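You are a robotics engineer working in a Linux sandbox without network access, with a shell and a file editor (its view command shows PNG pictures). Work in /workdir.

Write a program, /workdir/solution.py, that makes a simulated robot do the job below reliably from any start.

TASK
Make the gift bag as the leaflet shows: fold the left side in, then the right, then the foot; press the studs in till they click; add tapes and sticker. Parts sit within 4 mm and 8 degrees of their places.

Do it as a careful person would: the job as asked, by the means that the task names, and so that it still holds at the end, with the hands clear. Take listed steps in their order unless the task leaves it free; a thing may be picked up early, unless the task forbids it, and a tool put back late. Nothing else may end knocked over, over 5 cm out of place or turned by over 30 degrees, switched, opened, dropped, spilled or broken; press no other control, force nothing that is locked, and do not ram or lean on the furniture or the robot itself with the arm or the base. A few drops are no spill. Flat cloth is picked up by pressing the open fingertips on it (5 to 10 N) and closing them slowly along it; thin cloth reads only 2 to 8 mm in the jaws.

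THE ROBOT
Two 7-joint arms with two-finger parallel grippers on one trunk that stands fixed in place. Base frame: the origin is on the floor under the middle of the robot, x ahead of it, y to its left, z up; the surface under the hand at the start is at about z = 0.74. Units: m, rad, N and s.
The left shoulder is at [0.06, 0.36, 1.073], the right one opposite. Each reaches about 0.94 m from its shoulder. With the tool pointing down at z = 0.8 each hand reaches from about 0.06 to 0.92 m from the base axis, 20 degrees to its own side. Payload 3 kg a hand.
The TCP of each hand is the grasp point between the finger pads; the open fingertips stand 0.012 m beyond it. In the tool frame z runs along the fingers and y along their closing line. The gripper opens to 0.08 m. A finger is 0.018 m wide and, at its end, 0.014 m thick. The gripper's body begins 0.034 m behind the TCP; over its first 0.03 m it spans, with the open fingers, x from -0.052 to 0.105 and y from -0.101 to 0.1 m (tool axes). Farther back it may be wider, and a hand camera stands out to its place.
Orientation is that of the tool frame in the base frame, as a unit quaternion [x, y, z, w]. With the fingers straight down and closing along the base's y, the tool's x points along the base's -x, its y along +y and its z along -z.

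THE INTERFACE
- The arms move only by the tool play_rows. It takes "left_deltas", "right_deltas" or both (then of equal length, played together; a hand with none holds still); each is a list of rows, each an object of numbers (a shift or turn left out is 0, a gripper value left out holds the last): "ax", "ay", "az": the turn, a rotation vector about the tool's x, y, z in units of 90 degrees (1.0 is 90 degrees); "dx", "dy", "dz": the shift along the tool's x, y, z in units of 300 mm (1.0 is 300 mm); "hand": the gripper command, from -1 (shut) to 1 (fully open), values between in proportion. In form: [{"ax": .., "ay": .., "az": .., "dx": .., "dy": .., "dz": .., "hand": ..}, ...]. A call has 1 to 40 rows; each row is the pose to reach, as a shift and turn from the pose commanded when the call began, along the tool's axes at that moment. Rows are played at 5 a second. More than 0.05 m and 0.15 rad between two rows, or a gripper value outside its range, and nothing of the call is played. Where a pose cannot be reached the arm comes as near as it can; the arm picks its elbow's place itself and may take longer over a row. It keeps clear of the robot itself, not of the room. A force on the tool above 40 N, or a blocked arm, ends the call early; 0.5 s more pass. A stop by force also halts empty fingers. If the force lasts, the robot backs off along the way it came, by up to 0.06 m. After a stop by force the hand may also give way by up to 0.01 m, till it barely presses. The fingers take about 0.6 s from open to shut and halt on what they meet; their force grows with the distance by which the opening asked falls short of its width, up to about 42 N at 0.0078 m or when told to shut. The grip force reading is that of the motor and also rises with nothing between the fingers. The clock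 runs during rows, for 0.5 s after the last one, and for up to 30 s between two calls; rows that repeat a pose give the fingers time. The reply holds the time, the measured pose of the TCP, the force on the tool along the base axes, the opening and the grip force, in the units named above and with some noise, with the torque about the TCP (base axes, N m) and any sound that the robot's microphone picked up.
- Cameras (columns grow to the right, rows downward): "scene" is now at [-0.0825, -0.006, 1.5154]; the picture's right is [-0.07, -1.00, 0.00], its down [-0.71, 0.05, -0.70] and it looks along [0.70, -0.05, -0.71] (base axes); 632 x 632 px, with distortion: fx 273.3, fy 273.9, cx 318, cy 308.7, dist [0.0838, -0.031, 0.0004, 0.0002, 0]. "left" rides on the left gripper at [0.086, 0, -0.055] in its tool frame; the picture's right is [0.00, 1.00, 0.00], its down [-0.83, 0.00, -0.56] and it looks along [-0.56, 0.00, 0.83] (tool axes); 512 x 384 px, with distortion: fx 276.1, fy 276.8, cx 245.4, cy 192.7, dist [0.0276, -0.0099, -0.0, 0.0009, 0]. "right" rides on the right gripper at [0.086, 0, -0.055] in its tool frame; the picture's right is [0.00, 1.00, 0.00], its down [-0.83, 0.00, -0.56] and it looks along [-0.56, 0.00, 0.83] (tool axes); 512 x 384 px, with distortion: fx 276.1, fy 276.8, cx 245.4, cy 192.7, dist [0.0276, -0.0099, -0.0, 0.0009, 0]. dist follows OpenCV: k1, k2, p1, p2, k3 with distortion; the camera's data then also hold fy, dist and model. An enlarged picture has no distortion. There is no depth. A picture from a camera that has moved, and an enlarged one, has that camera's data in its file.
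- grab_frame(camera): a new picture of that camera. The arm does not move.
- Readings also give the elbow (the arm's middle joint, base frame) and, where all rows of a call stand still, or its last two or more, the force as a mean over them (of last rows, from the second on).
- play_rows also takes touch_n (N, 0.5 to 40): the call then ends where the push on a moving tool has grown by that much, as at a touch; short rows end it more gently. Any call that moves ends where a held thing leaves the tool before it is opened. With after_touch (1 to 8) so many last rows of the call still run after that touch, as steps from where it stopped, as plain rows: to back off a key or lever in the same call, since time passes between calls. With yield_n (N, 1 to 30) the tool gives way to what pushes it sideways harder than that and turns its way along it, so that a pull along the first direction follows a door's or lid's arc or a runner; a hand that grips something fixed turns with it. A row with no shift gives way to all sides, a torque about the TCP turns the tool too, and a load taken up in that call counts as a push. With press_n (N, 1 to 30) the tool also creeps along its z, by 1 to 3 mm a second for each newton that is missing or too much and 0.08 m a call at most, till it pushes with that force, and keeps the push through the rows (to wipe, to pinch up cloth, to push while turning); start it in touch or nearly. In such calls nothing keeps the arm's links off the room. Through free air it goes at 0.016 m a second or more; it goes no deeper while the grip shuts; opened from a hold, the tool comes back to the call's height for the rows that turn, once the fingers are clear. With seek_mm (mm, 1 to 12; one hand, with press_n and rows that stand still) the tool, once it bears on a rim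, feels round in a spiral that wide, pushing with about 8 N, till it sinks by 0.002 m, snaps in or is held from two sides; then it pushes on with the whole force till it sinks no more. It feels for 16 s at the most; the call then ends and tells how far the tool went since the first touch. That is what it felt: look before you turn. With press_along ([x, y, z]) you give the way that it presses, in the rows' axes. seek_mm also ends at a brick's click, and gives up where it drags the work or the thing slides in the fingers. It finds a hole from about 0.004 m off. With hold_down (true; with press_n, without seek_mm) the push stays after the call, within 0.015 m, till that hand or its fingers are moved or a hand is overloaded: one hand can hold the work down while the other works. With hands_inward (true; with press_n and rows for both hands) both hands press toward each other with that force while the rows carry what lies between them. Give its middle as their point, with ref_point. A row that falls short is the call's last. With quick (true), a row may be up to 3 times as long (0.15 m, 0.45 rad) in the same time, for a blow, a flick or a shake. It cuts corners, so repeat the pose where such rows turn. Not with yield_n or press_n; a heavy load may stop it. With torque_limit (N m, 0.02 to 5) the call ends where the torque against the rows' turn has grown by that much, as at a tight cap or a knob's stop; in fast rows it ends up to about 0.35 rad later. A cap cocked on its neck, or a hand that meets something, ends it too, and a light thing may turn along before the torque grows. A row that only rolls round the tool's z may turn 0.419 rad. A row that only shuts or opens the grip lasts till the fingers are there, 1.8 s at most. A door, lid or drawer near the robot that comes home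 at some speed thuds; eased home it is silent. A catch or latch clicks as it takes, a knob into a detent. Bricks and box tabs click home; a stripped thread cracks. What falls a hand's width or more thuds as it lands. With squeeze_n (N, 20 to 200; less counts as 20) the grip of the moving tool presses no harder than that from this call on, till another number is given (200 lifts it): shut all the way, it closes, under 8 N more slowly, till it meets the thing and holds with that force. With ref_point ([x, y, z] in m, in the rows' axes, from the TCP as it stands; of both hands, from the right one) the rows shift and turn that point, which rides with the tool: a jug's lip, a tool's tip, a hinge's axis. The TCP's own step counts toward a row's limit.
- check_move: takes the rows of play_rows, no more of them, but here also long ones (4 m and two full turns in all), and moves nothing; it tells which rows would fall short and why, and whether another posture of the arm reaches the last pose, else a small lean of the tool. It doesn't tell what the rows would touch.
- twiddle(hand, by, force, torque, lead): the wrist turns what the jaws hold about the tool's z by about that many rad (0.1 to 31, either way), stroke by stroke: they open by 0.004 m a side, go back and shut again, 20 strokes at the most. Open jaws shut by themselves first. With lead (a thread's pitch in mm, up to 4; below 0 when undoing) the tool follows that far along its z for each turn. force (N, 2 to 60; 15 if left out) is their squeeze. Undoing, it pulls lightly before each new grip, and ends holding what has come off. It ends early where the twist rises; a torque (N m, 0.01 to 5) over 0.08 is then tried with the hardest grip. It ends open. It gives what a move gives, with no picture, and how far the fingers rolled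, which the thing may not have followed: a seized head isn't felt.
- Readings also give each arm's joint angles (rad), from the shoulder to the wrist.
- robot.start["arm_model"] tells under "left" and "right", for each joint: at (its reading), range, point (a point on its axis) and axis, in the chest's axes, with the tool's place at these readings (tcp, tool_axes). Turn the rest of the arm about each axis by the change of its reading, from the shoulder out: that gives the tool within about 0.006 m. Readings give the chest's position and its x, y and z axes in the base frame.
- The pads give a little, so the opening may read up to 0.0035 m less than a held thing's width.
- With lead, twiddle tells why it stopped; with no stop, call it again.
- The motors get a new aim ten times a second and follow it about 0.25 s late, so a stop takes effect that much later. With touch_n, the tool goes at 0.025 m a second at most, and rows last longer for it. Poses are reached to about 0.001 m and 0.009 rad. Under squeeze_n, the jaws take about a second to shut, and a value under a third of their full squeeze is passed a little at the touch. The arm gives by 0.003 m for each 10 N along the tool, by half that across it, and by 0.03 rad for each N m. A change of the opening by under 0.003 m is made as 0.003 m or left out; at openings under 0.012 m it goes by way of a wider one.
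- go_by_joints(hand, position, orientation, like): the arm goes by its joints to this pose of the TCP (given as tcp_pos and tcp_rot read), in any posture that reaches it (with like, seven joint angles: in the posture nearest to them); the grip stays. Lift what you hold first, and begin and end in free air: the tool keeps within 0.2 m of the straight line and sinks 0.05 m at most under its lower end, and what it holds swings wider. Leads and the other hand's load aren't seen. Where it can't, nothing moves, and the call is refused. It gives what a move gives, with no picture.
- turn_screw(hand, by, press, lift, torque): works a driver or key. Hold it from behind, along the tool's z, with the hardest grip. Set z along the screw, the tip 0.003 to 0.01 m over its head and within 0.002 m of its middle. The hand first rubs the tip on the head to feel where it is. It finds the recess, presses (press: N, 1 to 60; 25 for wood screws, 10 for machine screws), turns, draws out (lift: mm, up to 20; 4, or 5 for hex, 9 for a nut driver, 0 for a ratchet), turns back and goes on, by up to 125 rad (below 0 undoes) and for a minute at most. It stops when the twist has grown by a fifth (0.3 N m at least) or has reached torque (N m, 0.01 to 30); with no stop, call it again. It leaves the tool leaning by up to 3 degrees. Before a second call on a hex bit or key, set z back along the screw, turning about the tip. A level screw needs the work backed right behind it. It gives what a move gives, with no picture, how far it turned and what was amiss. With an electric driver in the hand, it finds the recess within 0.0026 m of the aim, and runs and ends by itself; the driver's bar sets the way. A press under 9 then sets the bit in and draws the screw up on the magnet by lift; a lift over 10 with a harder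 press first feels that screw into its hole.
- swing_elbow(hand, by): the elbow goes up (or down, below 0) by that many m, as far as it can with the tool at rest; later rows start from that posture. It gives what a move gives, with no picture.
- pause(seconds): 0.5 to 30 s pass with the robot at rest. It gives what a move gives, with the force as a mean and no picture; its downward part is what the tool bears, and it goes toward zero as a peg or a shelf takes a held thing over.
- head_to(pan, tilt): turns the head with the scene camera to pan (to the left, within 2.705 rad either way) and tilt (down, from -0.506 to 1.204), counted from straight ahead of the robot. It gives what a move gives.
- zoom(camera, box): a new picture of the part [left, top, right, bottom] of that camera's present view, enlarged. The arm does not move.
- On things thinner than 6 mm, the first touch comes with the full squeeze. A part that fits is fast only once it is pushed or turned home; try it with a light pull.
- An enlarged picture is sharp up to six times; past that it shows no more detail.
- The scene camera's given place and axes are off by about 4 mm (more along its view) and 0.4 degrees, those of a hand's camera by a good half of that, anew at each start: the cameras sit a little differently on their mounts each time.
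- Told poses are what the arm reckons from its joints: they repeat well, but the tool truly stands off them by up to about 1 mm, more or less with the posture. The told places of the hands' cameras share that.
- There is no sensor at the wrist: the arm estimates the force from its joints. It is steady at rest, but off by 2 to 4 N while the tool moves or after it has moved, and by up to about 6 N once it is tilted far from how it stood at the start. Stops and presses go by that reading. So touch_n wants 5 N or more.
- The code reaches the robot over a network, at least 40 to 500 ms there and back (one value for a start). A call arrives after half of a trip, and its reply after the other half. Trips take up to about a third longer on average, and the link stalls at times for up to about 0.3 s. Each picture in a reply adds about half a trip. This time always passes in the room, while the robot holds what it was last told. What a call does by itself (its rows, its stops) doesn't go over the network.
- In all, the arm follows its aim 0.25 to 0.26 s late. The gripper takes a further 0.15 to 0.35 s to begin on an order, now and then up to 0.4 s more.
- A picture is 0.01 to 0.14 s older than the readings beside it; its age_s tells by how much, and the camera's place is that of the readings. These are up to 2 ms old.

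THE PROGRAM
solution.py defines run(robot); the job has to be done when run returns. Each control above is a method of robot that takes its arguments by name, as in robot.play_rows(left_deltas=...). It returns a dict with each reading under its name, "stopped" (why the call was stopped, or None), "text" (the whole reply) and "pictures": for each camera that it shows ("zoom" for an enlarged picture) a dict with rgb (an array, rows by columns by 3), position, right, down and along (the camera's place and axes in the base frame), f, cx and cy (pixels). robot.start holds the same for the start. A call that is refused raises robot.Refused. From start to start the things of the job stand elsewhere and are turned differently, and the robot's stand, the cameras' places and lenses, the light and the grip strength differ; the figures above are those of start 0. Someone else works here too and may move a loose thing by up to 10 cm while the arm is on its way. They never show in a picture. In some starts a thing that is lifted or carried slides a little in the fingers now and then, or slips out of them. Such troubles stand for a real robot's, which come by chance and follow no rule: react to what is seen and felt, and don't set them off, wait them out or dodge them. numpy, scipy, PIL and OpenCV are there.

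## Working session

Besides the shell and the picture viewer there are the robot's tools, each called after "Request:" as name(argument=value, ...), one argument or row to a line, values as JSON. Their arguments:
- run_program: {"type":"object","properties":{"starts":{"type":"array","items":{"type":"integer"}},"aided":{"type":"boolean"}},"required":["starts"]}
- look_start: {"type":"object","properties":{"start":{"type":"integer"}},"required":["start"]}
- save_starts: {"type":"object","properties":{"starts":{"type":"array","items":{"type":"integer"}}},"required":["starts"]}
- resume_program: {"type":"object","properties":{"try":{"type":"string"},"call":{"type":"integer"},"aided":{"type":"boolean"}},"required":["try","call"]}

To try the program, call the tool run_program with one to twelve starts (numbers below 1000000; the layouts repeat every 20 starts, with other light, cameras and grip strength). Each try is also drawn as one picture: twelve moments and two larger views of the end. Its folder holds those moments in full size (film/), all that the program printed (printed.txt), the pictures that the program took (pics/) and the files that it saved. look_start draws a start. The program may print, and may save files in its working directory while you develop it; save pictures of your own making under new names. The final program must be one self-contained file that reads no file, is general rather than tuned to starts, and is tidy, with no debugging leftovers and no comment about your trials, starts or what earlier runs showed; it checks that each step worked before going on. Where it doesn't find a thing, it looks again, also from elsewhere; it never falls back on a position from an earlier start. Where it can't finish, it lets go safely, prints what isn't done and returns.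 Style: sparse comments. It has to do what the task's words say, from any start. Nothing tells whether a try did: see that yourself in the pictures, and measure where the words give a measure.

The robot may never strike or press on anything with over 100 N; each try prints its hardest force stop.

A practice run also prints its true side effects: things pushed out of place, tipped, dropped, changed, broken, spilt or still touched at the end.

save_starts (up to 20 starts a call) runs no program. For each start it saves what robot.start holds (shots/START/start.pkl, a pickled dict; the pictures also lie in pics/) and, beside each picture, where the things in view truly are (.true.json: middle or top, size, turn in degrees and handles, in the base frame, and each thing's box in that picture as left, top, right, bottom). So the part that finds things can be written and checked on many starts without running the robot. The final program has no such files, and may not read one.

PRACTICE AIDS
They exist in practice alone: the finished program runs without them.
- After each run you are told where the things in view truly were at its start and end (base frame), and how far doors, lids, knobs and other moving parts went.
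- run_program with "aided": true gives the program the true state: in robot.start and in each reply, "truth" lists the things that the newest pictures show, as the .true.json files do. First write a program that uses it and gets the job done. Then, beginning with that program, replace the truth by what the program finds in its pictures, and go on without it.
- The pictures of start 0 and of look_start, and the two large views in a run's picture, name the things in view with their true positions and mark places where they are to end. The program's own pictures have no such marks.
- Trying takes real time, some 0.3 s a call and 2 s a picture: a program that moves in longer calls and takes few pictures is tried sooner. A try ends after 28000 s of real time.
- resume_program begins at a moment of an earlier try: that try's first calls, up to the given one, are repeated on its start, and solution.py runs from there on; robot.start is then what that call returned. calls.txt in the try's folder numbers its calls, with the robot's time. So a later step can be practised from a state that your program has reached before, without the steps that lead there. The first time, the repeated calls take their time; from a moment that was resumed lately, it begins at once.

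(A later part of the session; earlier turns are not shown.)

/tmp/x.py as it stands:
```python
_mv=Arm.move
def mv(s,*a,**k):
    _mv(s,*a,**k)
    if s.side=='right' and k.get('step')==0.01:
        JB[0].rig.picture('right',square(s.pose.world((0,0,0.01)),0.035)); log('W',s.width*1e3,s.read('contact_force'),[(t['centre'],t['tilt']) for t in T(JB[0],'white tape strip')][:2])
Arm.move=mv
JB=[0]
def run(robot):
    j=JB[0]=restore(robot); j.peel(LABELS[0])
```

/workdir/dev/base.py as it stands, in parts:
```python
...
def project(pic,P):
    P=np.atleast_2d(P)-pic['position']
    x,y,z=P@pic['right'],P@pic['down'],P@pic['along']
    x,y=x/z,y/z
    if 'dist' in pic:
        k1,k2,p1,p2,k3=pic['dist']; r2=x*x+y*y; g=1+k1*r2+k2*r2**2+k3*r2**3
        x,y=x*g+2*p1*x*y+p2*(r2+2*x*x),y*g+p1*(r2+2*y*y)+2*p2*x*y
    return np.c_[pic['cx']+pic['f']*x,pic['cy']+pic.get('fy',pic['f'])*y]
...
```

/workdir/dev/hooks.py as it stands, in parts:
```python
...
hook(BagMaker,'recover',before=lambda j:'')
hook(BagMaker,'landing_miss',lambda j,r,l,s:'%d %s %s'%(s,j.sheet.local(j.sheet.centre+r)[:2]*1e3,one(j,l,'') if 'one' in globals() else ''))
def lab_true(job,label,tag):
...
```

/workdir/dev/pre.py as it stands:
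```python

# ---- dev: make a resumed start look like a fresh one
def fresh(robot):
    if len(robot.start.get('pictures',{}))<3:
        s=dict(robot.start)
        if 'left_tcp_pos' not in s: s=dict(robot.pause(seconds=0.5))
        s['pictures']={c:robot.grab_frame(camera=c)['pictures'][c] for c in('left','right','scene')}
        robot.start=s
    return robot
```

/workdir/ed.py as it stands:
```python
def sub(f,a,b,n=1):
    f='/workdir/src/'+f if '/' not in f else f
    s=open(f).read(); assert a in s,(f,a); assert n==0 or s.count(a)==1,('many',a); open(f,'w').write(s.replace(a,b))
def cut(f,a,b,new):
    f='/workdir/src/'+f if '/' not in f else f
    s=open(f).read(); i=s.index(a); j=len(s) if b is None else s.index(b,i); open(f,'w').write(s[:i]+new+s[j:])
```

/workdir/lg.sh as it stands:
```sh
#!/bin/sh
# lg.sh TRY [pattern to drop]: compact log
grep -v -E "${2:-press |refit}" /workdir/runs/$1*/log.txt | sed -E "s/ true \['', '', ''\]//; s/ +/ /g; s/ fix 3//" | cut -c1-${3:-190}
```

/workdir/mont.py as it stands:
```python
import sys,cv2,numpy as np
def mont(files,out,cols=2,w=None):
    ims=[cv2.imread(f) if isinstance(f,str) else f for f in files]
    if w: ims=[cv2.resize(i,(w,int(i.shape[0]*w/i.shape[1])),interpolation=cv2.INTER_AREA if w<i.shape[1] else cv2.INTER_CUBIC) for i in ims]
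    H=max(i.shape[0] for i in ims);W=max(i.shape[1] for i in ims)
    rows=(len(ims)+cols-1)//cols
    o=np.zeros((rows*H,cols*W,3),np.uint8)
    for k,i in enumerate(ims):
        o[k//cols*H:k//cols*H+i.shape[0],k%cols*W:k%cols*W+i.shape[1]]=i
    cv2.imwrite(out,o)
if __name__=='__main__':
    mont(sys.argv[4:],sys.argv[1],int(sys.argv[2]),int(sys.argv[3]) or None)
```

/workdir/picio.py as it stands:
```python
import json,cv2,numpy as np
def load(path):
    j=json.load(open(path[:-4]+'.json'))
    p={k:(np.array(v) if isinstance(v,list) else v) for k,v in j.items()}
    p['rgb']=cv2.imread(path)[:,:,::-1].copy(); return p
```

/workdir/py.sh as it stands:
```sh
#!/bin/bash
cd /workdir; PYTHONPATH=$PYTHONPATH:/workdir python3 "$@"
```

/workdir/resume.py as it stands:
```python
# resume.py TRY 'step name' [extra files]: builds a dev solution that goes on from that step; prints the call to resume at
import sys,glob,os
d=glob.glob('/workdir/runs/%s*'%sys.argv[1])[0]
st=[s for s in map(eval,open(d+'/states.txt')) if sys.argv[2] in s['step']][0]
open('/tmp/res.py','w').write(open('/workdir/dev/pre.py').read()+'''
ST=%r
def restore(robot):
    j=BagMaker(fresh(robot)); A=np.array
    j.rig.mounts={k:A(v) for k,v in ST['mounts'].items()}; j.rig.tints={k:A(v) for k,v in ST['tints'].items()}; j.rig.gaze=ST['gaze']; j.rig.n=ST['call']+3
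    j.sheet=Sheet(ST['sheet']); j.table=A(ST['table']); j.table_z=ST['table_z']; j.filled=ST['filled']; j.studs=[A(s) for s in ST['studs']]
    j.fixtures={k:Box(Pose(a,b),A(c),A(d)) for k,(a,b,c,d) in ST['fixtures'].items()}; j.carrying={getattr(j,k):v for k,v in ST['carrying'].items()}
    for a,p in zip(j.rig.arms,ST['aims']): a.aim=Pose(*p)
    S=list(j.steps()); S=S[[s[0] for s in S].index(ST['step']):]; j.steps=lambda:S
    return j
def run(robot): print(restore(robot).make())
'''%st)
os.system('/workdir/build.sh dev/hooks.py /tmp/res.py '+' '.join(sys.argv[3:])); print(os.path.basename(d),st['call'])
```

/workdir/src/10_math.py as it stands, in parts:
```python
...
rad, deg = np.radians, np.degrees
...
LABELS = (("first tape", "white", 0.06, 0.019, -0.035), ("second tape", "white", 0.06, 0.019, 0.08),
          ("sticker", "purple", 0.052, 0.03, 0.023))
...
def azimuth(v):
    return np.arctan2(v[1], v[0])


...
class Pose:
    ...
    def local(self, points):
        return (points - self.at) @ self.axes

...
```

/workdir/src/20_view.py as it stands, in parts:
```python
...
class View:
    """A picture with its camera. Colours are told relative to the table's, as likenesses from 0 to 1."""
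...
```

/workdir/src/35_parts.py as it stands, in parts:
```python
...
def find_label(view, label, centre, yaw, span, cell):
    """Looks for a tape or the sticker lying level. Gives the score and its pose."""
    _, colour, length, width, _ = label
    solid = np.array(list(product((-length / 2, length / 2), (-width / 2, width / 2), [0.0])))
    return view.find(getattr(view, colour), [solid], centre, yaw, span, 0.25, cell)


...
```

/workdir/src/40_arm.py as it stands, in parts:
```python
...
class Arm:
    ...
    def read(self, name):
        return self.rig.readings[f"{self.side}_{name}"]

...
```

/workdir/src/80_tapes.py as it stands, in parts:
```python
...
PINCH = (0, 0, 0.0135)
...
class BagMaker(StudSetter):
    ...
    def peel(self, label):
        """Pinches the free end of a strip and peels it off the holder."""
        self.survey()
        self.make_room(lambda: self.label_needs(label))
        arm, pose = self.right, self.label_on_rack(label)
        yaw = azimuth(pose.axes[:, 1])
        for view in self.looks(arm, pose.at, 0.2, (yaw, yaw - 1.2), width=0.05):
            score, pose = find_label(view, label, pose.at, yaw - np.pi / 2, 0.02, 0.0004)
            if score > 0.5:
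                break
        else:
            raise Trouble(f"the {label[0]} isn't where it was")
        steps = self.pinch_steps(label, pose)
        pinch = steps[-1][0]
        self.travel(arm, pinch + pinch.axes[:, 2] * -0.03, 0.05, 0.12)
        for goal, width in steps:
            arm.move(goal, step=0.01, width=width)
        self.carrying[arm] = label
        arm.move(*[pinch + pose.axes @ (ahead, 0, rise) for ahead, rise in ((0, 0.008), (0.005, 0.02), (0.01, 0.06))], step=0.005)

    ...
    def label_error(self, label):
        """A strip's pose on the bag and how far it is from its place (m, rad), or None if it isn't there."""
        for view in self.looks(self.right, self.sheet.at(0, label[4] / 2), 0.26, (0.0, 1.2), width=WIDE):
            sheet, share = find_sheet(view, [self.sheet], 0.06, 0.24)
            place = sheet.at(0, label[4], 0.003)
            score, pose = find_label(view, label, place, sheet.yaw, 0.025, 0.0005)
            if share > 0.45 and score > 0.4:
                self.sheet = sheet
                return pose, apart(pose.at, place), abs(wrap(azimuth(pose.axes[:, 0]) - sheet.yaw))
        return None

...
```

View /tmp/a.png

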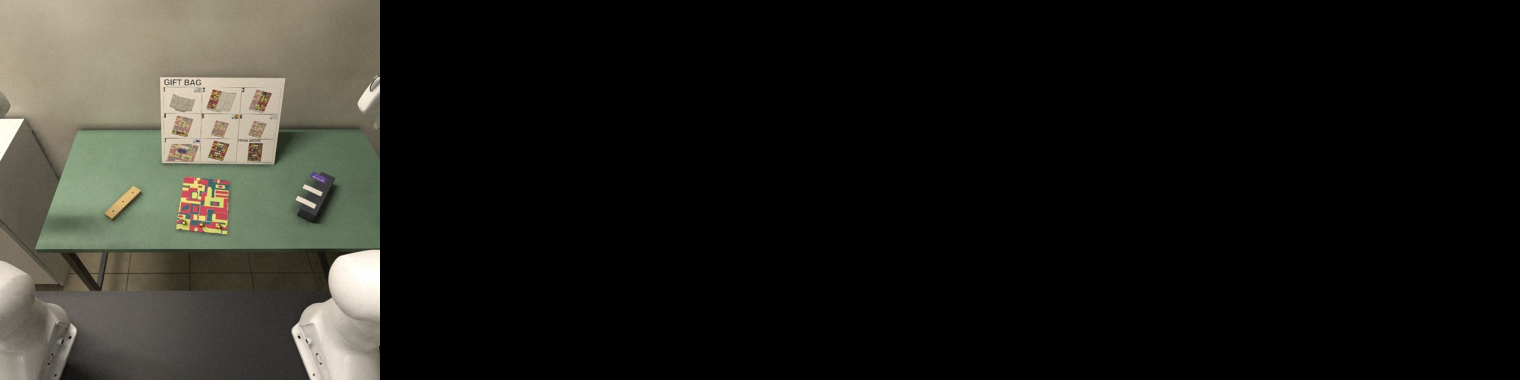

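```bash
cd /workdir && ls runs/078*/pics/*.png | sed 's/.*\///' | tr '\n' ' '; cat > lab.py <<'E'
import sys,glob; exec(''.join(open(f).read() for f in sorted(glob.glob('/workdir/src/*.py'))))
from picio import load
np.set_printoptions(precision=1,suppress=True)
def state(d,step): return [s for s in map(eval,open(glob.glob('/workdir/runs/%s*'%d)[0]+'/states.txt')) if step in s['step']][0]
def view(path,st,cam): return View(load(path),cam,np.array(st['mounts'][cam]),np.array(st['tints'][cam]))
E
cat > /tmp/t.py <<'E'
exec(open('/workdir/lab.py').read())
st=state('075_start53','taking the first'); ims=[]
for p in ['runs/075_start53/pics/222_right.png']+sorted(glob.glob('runs/078*/pics/*right.png'))[-2:]:
    v=view(p,st,'right')
    for c in ((0.426,-0.386,0.785),(0.475,-0.422,0.785)):
        s,pose=find_label(v,LABELS[0],np.array(c),rad(-126),0.02,0.0004); px=v.project(np.array(c)).astype(int)
        print(p[-14:],round(s,2),pose.local(np.array(c))*-1e3,deg(azimuth(pose.axes[:,0])).round(1),'tint',v.tint.round(2).tolist(),[round(float(k[px[1],px[0]]),2) for k in (v.green,v.warm,v.light,v.white,v.vivid)])
    ims.append(np.vstack([v.rgb,np.dstack([v.white*255]*3)]))
cv2.imwrite('/tmp/a.png',np.hstack(ims)[:,:,::-1])
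E
python3 /tmp/t.py
```

```text
220_left.png 221_right.png 222_scene.png 224_zoom.png 226_right.png 228_right.png /222_right.png 0.54 [ 0.3  0.2 -0. ] -126.0 tint [0.20000000298023224, 0.05999999865889549] [-0.18, 0.04, 2.1, 1.0, 0.0]
/222_right.png 0.55 [-0.3 -0.2 -0. ] -126.0 tint [0.20000000298023224, 0.05999999865889549] [-0.17, 0.05, 1.83, 1.0, 0.0]
/226_right.png 0.52 [ 0.4  0.8 -0. ] -126.0 tint [0.20000000298023224, 0.05999999865889549] [-0.17, 0.03, 2.02, 1.0, 0.0]
/226_right.png 0.51 [-0.3 -0.2 -0. ] -126.0 tint [0.20000000298023224, 0.05999999865889549] [-0.17, 0.04, 1.8, 1.0, 0.0]
/228_right.png 0.49 [-1.   0.7 -0. ] -127.1 tint [0.20000000298023224, 0.05000000074505806] [-0.16, 0.02, 1.85, 1.0, 0.0]
/228_right.png 0.49 [-1.4 -0.1 -0. ] -126.0 tint [0.20000000298023224, 0.05000000074505806] [-0.17, 0.04, 1.84, 1.0, 0.0][ WARN:0@1.197] global loadsave.cpp:1063 imwrite_ Unsupported depth image for selected encoder is fallbacked to CV_8U.
```

View /tmp/a.png

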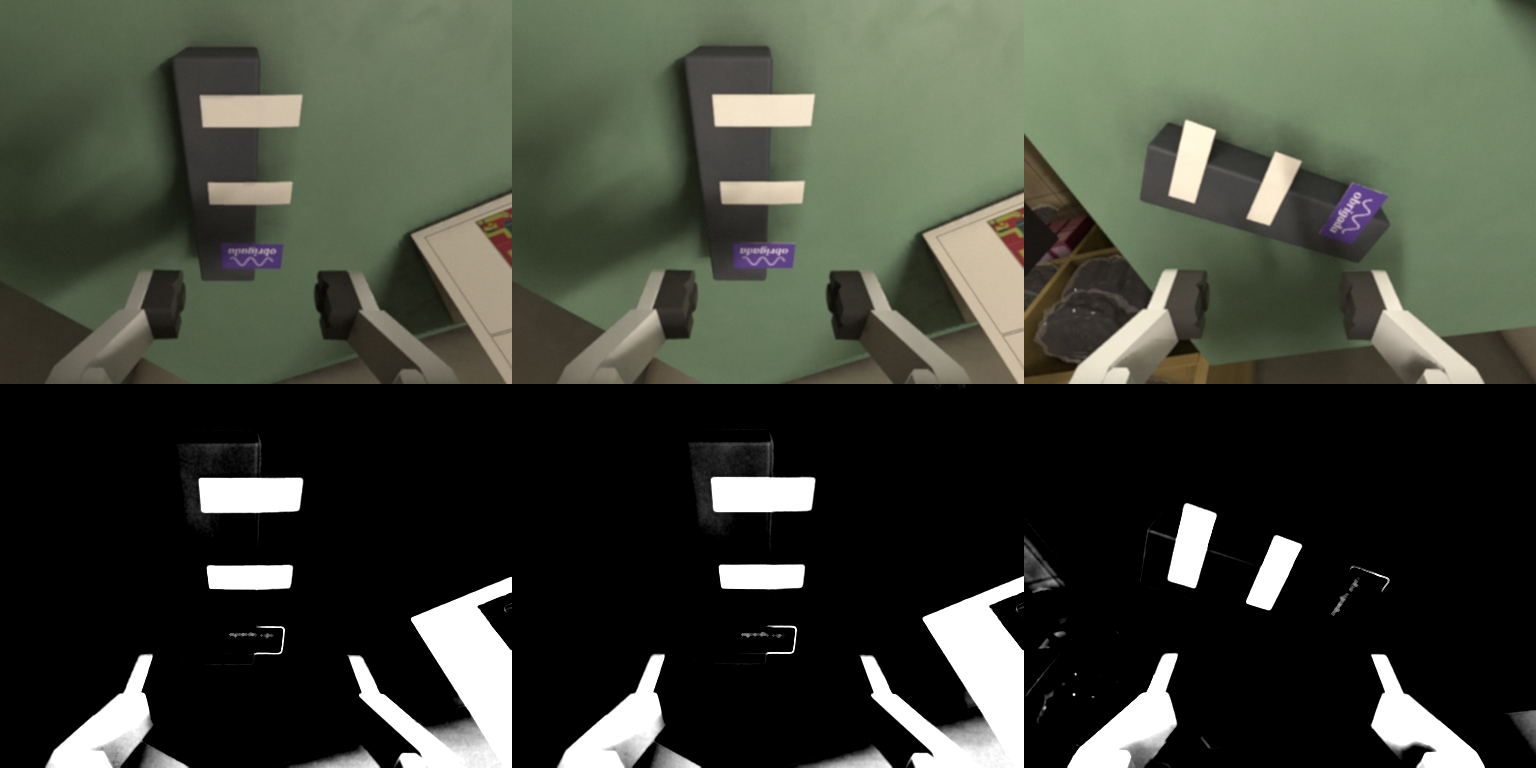

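```bash
cd /workdir && cat > /tmp/e.py <<'E'
from ed import *
sub('80_tapes.py',"if score > 0.5:","if score > 0.2:")
sub('80_tapes.py',"share > 0.45 and score > 0.4:","share > 0.45 and score > 0.2:")
E
./py.sh /tmp/e.py; python3 resume.py 075_start53 'taking the first' /tmp/x.py
```

```text
1688 solution.py
075_start53 185
```

Request:
resume_program(
  try="075_start53",
  call=185,
  aided=true,
)

```text
start 53: the program ran to its end; ended at 315 s after 23 calls; force stops 0; side effects: seam tape is still touched; picture: runs/079_start53/film.png
truly, at the start (base frame, m): printed sheet middle [0.429, -0.097, 0.74], turned -98.0 degrees; white tape strip middle [0.426, -0.386, 0.785], turned -126.0 degrees; white tape strip middle [0.475, -0.422, 0.785], turned -126.0 degrees; purple sticker middle [0.529, -0.458, 0.786], turned -126.0 degrees; gold press stud middle [0.445, 0.17, 0.747], turned -78.0 degrees; gold press stud middle [0.594, -0.089, 0.747], turned 46.0 degrees; gold press stud middle [0.588, -0.131, 0.747], turned 168.0 degrees; printed sheet left flap middle [0.448, 0.025, 0.756], turned to 19.5 degrees (shut 180.0, open 0.0); tape strip holder middle [0.467, -0.441, 0.762], turned -126.0 degrees; printed sheet right flap middle [0.414, -0.22, 0.756], turned to 19.5 degrees (shut 180.0, open 0.0); stud holder middle [0.452, 0.202, 0.748], turned -126.0 degrees; leaflet middle [0.73, -0.129, 0.873], turned -91.0 degrees; printed sheet foot flap middle [0.303, -0.08, 0.751], turned to 32.0 degrees (shut 180.0, open 0.0)
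truly, at the end (base frame, m): printed sheet middle [0.454, -0.067, 0.74], turned -97.0 degrees; white tape strip middle [0.423, -0.391, 0.838], turned -126.0 degrees; white tape strip middle [0.475, -0.422, 0.785], turned -126.0 degrees; gold press stud middle [0.358, -0.11, 0.749], turned -145.0 degrees; gold press stud middle [0.365, -0.055, 0.749], turned 40.0 degrees; gold press stud middle [0.372, -0.001, 0.749], turned 160.0 degrees; tape strip holder middle [0.467, -0.441, 0.762], turned -126.0 degrees; printed sheet right flap middle [0.451, -0.101, 0.744], turned to 179.7 degrees (shut 180.0, open 0.0); printed sheet foot flap middle [0.364, -0.055, 0.745], turned to 179.6 degrees (shut 180.0, open 0.0); printed sheet left flap middle [0.459, -0.033, 0.742], turned to 179.6 degrees (shut 180.0, open 0.0); leaflet middle [0.73, -0.129, 0.873], turned -91.0 degrees; stud holder middle [0.453, 0.203, 0.748], turned -126.0 degrees; box lid middle [0.63, 0.82, 0.897], turned -90.0 degrees
truly, parts that move: printed sheet left flap turns from 180 (shut) to 0 (open) degrees: 19.5 at the start, 19.5 to 179.6 on the way, 179.6 at the end; printed sheet right flap turns from 180 (shut) to 0 (open) degrees: 19.5 at the start, 19.5 to 179.7 on the way, 179.7 at the end; printed sheet foot flap turns from 180 (shut) to 0 (open) degrees: 32 at the start, 32 to 179.6 on the way, 179.6 at the end
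```

```bash
cd /workdir && grep -E "^W|!|peel" runs/079*/log.txt | cut -c1-190; python3 mont.py /tmp/a.png 4 380 $(ls runs/079*/pics/*zoom.png | tail -7)
```

```text
W 50.0 [-0.5, -0.8, 0.6] [([0.426, -0.386, 0.785], 0), ([0.475, -0.422, 0.785], 0)]
W 32.0 [-1.6, -0.3, -1.0] [([0.427, -0.386, 0.786], 0), ([0.475, -0.422, 0.785], 0)]
W 28.0 [-1.5, -1.1, -0.9] [([0.426, -0.387, 0.788], 4), ([0.475, -0.422, 0.785], 0)]
W 24.0 [-0.4, -0.9, -0.9] [([0.426, -0.387, 0.789], 7), ([0.475, -0.422, 0.785], 0)]
W 19.0 [-1.1, -1.5, -0.3] [([0.426, -0.387, 0.791], 11), ([0.475, -0.422, 0.785], 0)]
W 14.0 [-0.8, -1.3, -0.4] [([0.426, -0.387, 0.792], 11), ([0.475, -0.422, 0.785], 0)]
W 0.2 [-1.0, -0.4, 0.3] [([0.423, -0.391, 0.794], 1), ([0.475, -0.422, 0.785], 0)]
 208   315  peel w 0.0002
```

View /tmp/a.png

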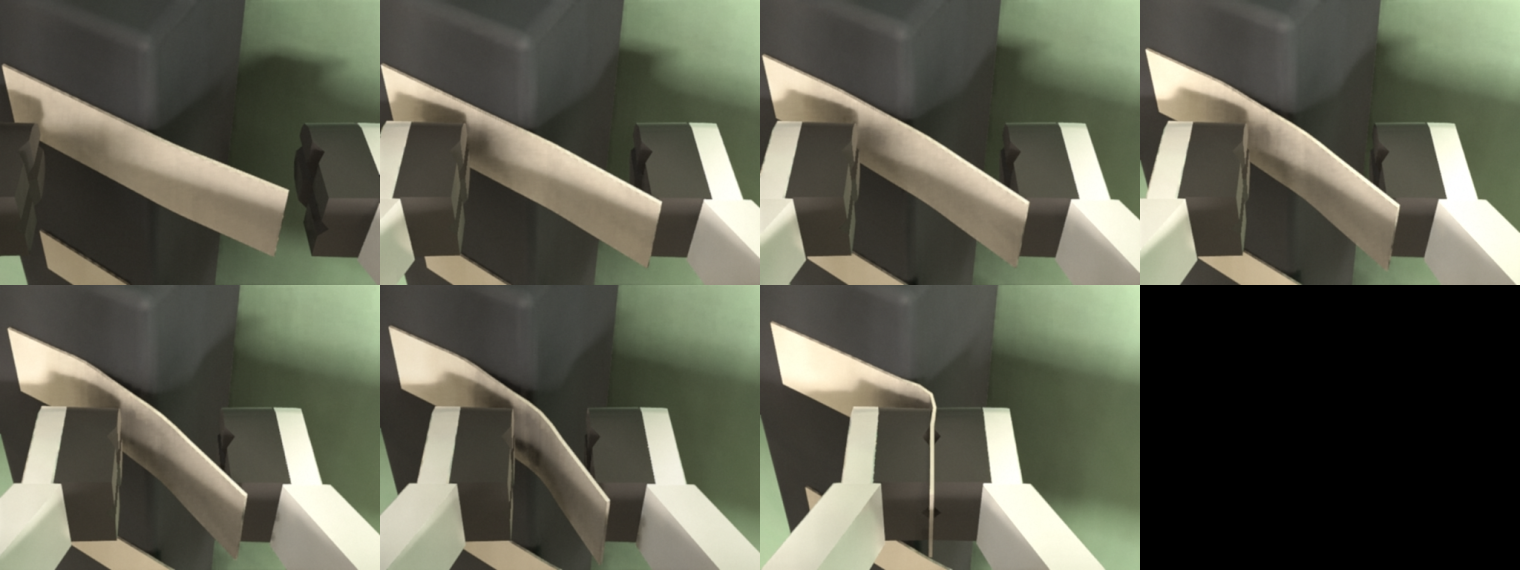

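```bash
cd /workdir && for s in 47 49 56; do ./lg.sh 075_start$s zzz 330 | grep -E "miss |label_err" | sed -E 's/^ [0-9]+ [0-9]+ //; s/array//; s/landing_//'; done
```

```text
miss 2 [-1.2 -1. ] bag[ 0. -1. -2.] [13. 1. 29.] -1/56 | 
miss 3 [-0. -1.] bag[ 0. -1. -2.] [12. 1. 24.] -1/44 | 
miss 3 [-0.2 0.4] bag[ 0. -1. -2.] [12. 2. 24.] -1/45 | 
label_error seen [ 4. -34.1] 1.4 true [(([ 4.4, -34.1, 6. ]), 1.0)]
miss 2 [-1.4 -0.6] bag[ 0. -2. -2.] [13. 2. 28.] -1/57 | 
miss 3 [-0.6 -0. ] bag[ 0. -2. -2.] [11. 2. 24.] -1/44 | 
label_error seen [ 0.5 81.5] 1.4 true [(([-0.6, 81. , 4. ]), 0.0)]
miss 2 [ 0.7 -1.9] bag[-1. -2. -2.] [13. -0. 25.] 1/52 | 
miss 3 [-0.1 -1.4] bag[-1. -2. -2.] [10. 1. 22.] 0/43 | 
miss 3 [-0.3 -0.3] bag[-1. -2. -2.] [10. 2. 22.] 0/44 | 
label_error seen [ 0.5 25. ] 0.0 true [(([ 0.5, 26. , 4. ]), 0.0)]
miss 2 [-8.2 -0.7] bag[ 0. -1. -1.] [ 9. 1. 29.] -2/81 | 
miss 3 [-4.1 -0.4] bag[ 0. 0. -1.] [10. 1. 22.] -1/60 | 
miss 3 [ 2.7 -1. ] bag[ 6. 0. -1.] [ 9. -0. 22.] -1/56 | 
miss 3 [0.7 0.7] bag[ 5. 1. -1.] [ 8. 1. 22.] -2/54 | 
label_error seen [ -3.5 -34.9] 0.0 true [(([ -4.2, -34.9, 4. ]), -1.0)]
miss 2 [ 2.8 -3. ] bag[ 0. -1. -1.] [16. -2. 27.] -5/51 | 
miss 3 [-0.7 -2.6] bag[ 0. -1. -1.] [12. -1. 25.] -4/45 | 
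miss 3 [ 0.2 -0.3] bag[ 0. -1. -1.] [12. 2. 25.] -4/45 | 
label_error seen [ 0.1 81.5] 1.4 true [(([-0.2, 81.1, 4. ]), -1.0)]
miss 2 [-1.7 -0.4] bag[ 0. 0. -1.] [11. 2. 26.] 0/55 | 
miss 3 [ 0.2 -0.1] bag[ 0. 0. -1.] [10. 1. 22.] 0/42 | 
label_error seen [-0.4 24.1] 1.7 true [(([-0.8, 23.3, 5. ]), 0.0)]
miss 2 [-0.3 -0.1] bag[-1. -2. -2.] [15. 2. 29.] 0/56 | 
miss 3 [-0.9 0.1] bag[-1. -2. -2.] [12. 2. 25.] 0/47 | 
label_error seen [ 1.4 -32.4] 0.0 true [(([ 0.7, -32. , 5. ]), 0.0)]
miss 2 [-2.1 -0.8] bag[-1. -1. -2.] [13. 1. 29.] -1/58 | 
miss 3 [ 0.5 -0.4] bag[-1. -1. -2.] [12. 1. 24.] 0/44 | 
label_error seen [ 0.4 81.5] 0.0 true [(([-0.2, 81.1, 4. ]), -1.0)]
miss 2 [-2. -0.6] bag[-1. -1. -2.] [12. 2. 26.] 0/56 | 
miss 3 [ 0.3 -0.2] bag[-1. -1. -2.] [11. 1. 22.] 0/44 | 
label_error seen [-0. 24.5] 1.7 true [(([ 0., 25., 5.]), 0.0)]
```

```bash
cd /workdir && for s in 47 49 56; do ./lg.sh 075_start$s zzz 330 | grep -E "^ST" | sed -E 's/bag//g; s/\. / /g; s/\.\]/]/g'; done; ls runs/075_start47/pics/*.png | sed 's/.*\///' | tr '\n' ' ' | grep -o -E "(2[6-9][0-9]|3[0-2][0-9])_[a-z]*" | tr '\n' ' '; grep -n -E "miss|label_err" runs/075_start47/log.txt | head -4 | cut -c1-50
```

```text
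ST p5 [ 1 0 -1] [ 8 1 16] -1/13 | gap [-6 -1 -2] [ 6 1 16] -1/7 | pres [-6 -1 -2] [11 1 14] 1/2 | open [-6 -1 -2] [4 1 6] 1/0 | up [-6 -1 -2] [4 1 6] 1/0 | 
ST p5 [ 0 -2 -1] [ 8 2 17] 0/14 | gap [ 1 -1 -2] [ 1 1 16] 0/30 | pres [ 0 -1 -2] [ 7 1 14] -1/6 | open [ 1 0 -2] [-1 1 3] 0/0 | up [ 0 -1 -2] [-1 1 4] 0/0 | 
ST p5 [ 0 -2 -1] [ 7 2 15] 0/14 | gap [-2 -3 -2] [ 3 3 15] 0/29 | pres [-2 -4 -2] [ 4 2 12] 0/4 | open [-2 -4 -2] [0 3 4] 0/0 | up [-2 -4 -2] [0 3 4] 0/0 | 
ST p5 [ 6 1 -1] [ 4 1 15] -1/7 | gap [ 1 1 -1] [ 2 -0 14] 0/0 | pres [ 1 1 -1] [ 3 -0 13] 0/0 | open [ 0 1 -1] [-4 0 3] -1/0 | up [ 0 1 -1] [-4 0 4] -1/0 | 
ST p5 [ 0 -1 -1] [ 7 3 18] -1/17 | gap [-9 1 -1] [10 1 17] -1/11 | pres [-9 -2 -1] [10 1 14] 0/0 | open [-8 -1 -1] [-0 1 4] -1/0 | up [-8 -2 -1] [-0 1 4] -1/0 | 
ST p5 [ 1 0 -1] [ 7 2 16] 0/13 | gap [-5 1 -1] [ 6 1 15] 0/7 | pres [-8 1 -1] [ 8 1 14] 0/5 | open [-7 1 -1] [-1 1 4] 0/0 | up [-7 1 -1] [-1 0 5] 0/0 | 
ST p5 [ 1 -1 -2] [ 8 1 18] 0/19 | gap [-1 -2 -2] [ 3 2 17] 0/45 | pres [-1 -3 -2] [ 7 2 14] 1/6 | open [-1 -2 -2] [1 3 3] 0/0 | up [-1 -3 -2] [1 3 5] 0/0 | 
ST p5 [ 0 -2 -1] [ 8 2 17] 0/15 | gap [-2 -1 -2] [ 2 1 16] 0/31 | pres [-3 -1 -2] [ 8 2 14] -1/5 | open [-2 -1 -2] [-0 1 3] -1/1 | up [-2 -2 -2] [-0 1 4] -1/0 | 
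ST p5 [ 0 -2 -2] [ 7 2 16] 0/15 | gap [-8 -2 -2] [ 7 2 15] 0/9 | pres [-10 -2 -2] [ 8 2 14] 0/5 | open [-10 -2 -2] [0 2 4] 0/0 | up [-10 -2 -2] [0 2 5] 0/0 | 
260_right 271_right 274_right 276_zoom 277_right 279_zoom 280_right 282_zoom 283_right 285_right 287_right 291_right 293_right 296_right 298_right 303_zoom 306_right 317_right 319_right 322_zoom 323_right 325_zoom 326_right 328_right 88: 239   366  landing_miss 2 [-1.2 -1. ]  bag[ 0.
89: 242   368  landing_miss 3 [-0. -1.]  bag[ 0. -
90: 245   369  landing_miss 3 [-0.2  0.4]  bag[ 0.
94: 260   385  label_error seen [  4.  -34.1] 1.4 
```

```bash
cd /workdir && P=runs/075_start47/pics; python3 mont.py /tmp/a.png 3 512 $P/283_right.png $P/285_right.png $P/287_right.png $P/291_right.png $P/293_right.png $P/296_right.png
```

```text
(no output)
```

View /tmp/a.png

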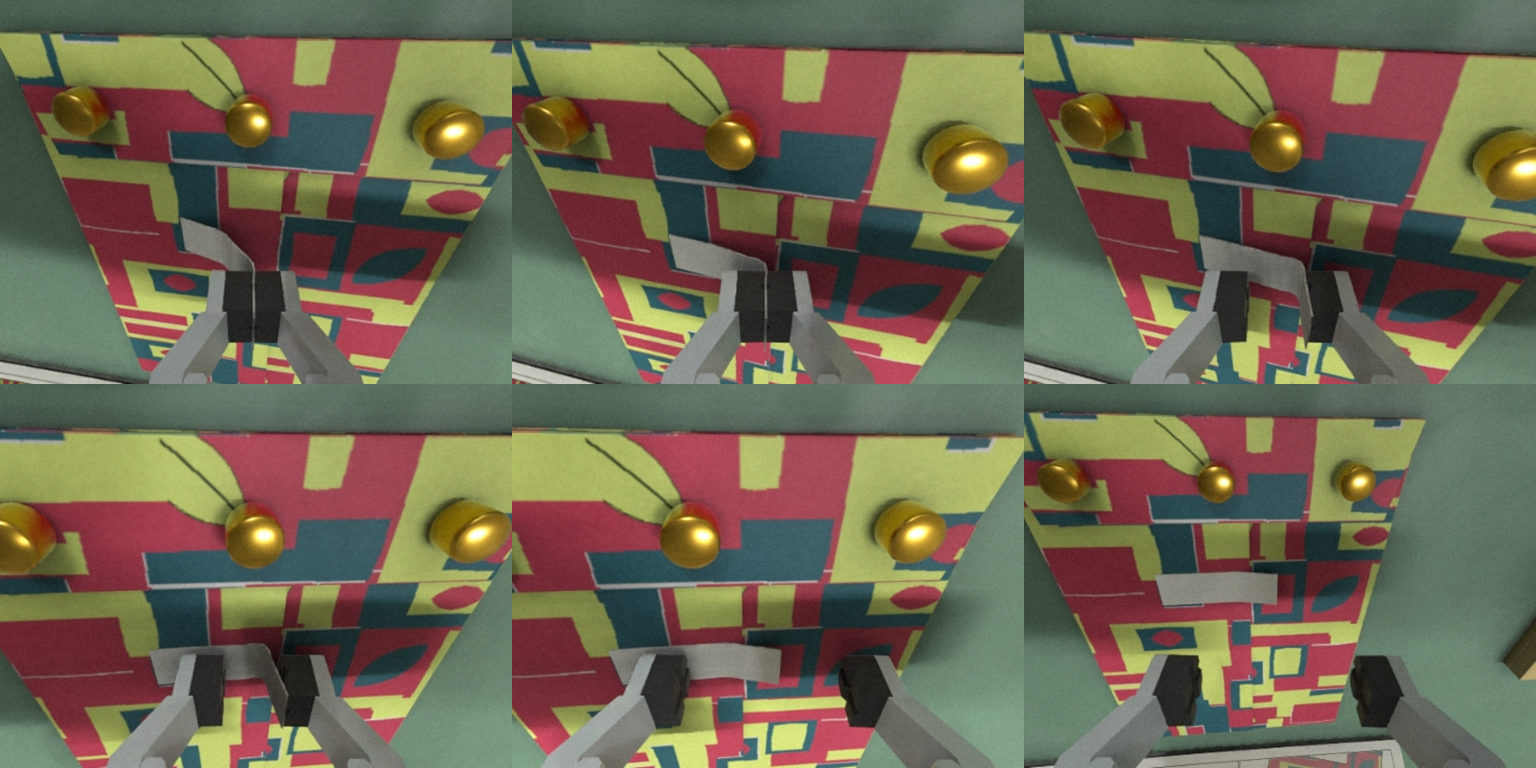

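```bash
cd /workdir
for d in runs/075_start{47,49,56,53} runs/068_start{48,50}; do grep -A3 ">lay" $d/log.txt | grep refit | sed -E 's/.*err (\[[^]]*\]) ([-0-9.]*) ang (\[[^]]*\]).*/\1 \2 \3/' | tr '\n' ' '; echo; done; for d in runs/075_start{47,49,56,53} runs/068_start{48,50}; do grep calibrate $d/log.txt | sed -E 's/.*err (\[[^]]*\]).*/\1/' | head -1; done | tr '\n' ' '
```

```text
[0.9 0.3 0. ] -0.2 [180. 180. 165.] [1.1 0.8 0.1] -0.3 [180. 180. 163.] [ 1.3 -0.1  0.1] 0.4 [180. 180. 161.] 
[ 0.4  0.6 -0.2] -0.4 [180. 179. 165.] [ 0.1  0.7 -0.2] -0.4 [180. 180. 167.] [-0.2  0.3 -0.2] 0.0 [180. 180. 167.] 
[ 1.1 -0.1  0.3] 0.2 [179. 179. 167.] [ 0.7 -0.4  0.3] 0.4 [180. 179. 167.] [ 0.8 -0.2  0.4] -0.3 [180. 179. 167.] 
[0.3 0.4 0.3] -0.3 [180. 180. 166.] 
[ 1.3 -0.   0.8] 0.2 [179. 180. 167.] [1.3 0.  0.9] -0.4 [179. 180. 166.] [0.7 0.8 1. ] -0.3 [179. 180. 166.] 
[ 0.9 -0.6 -0.1] -0.2 [180. 180. 165.] [ 0.4 -1.2 -0. ] 0.1 [180. 180. 167.] [ 0.5 -1.3  0. ] -0.1 [180. 180. 166.] 
[ 0.3  0.6 -0.1] [-0.5  0.3 -0.3] [ 0.2 -0.2  0.2] [0.6 0.5 0.2] [ 1.2 -0.1  0.8] [-0.8 -0.2 -0.2] 
```

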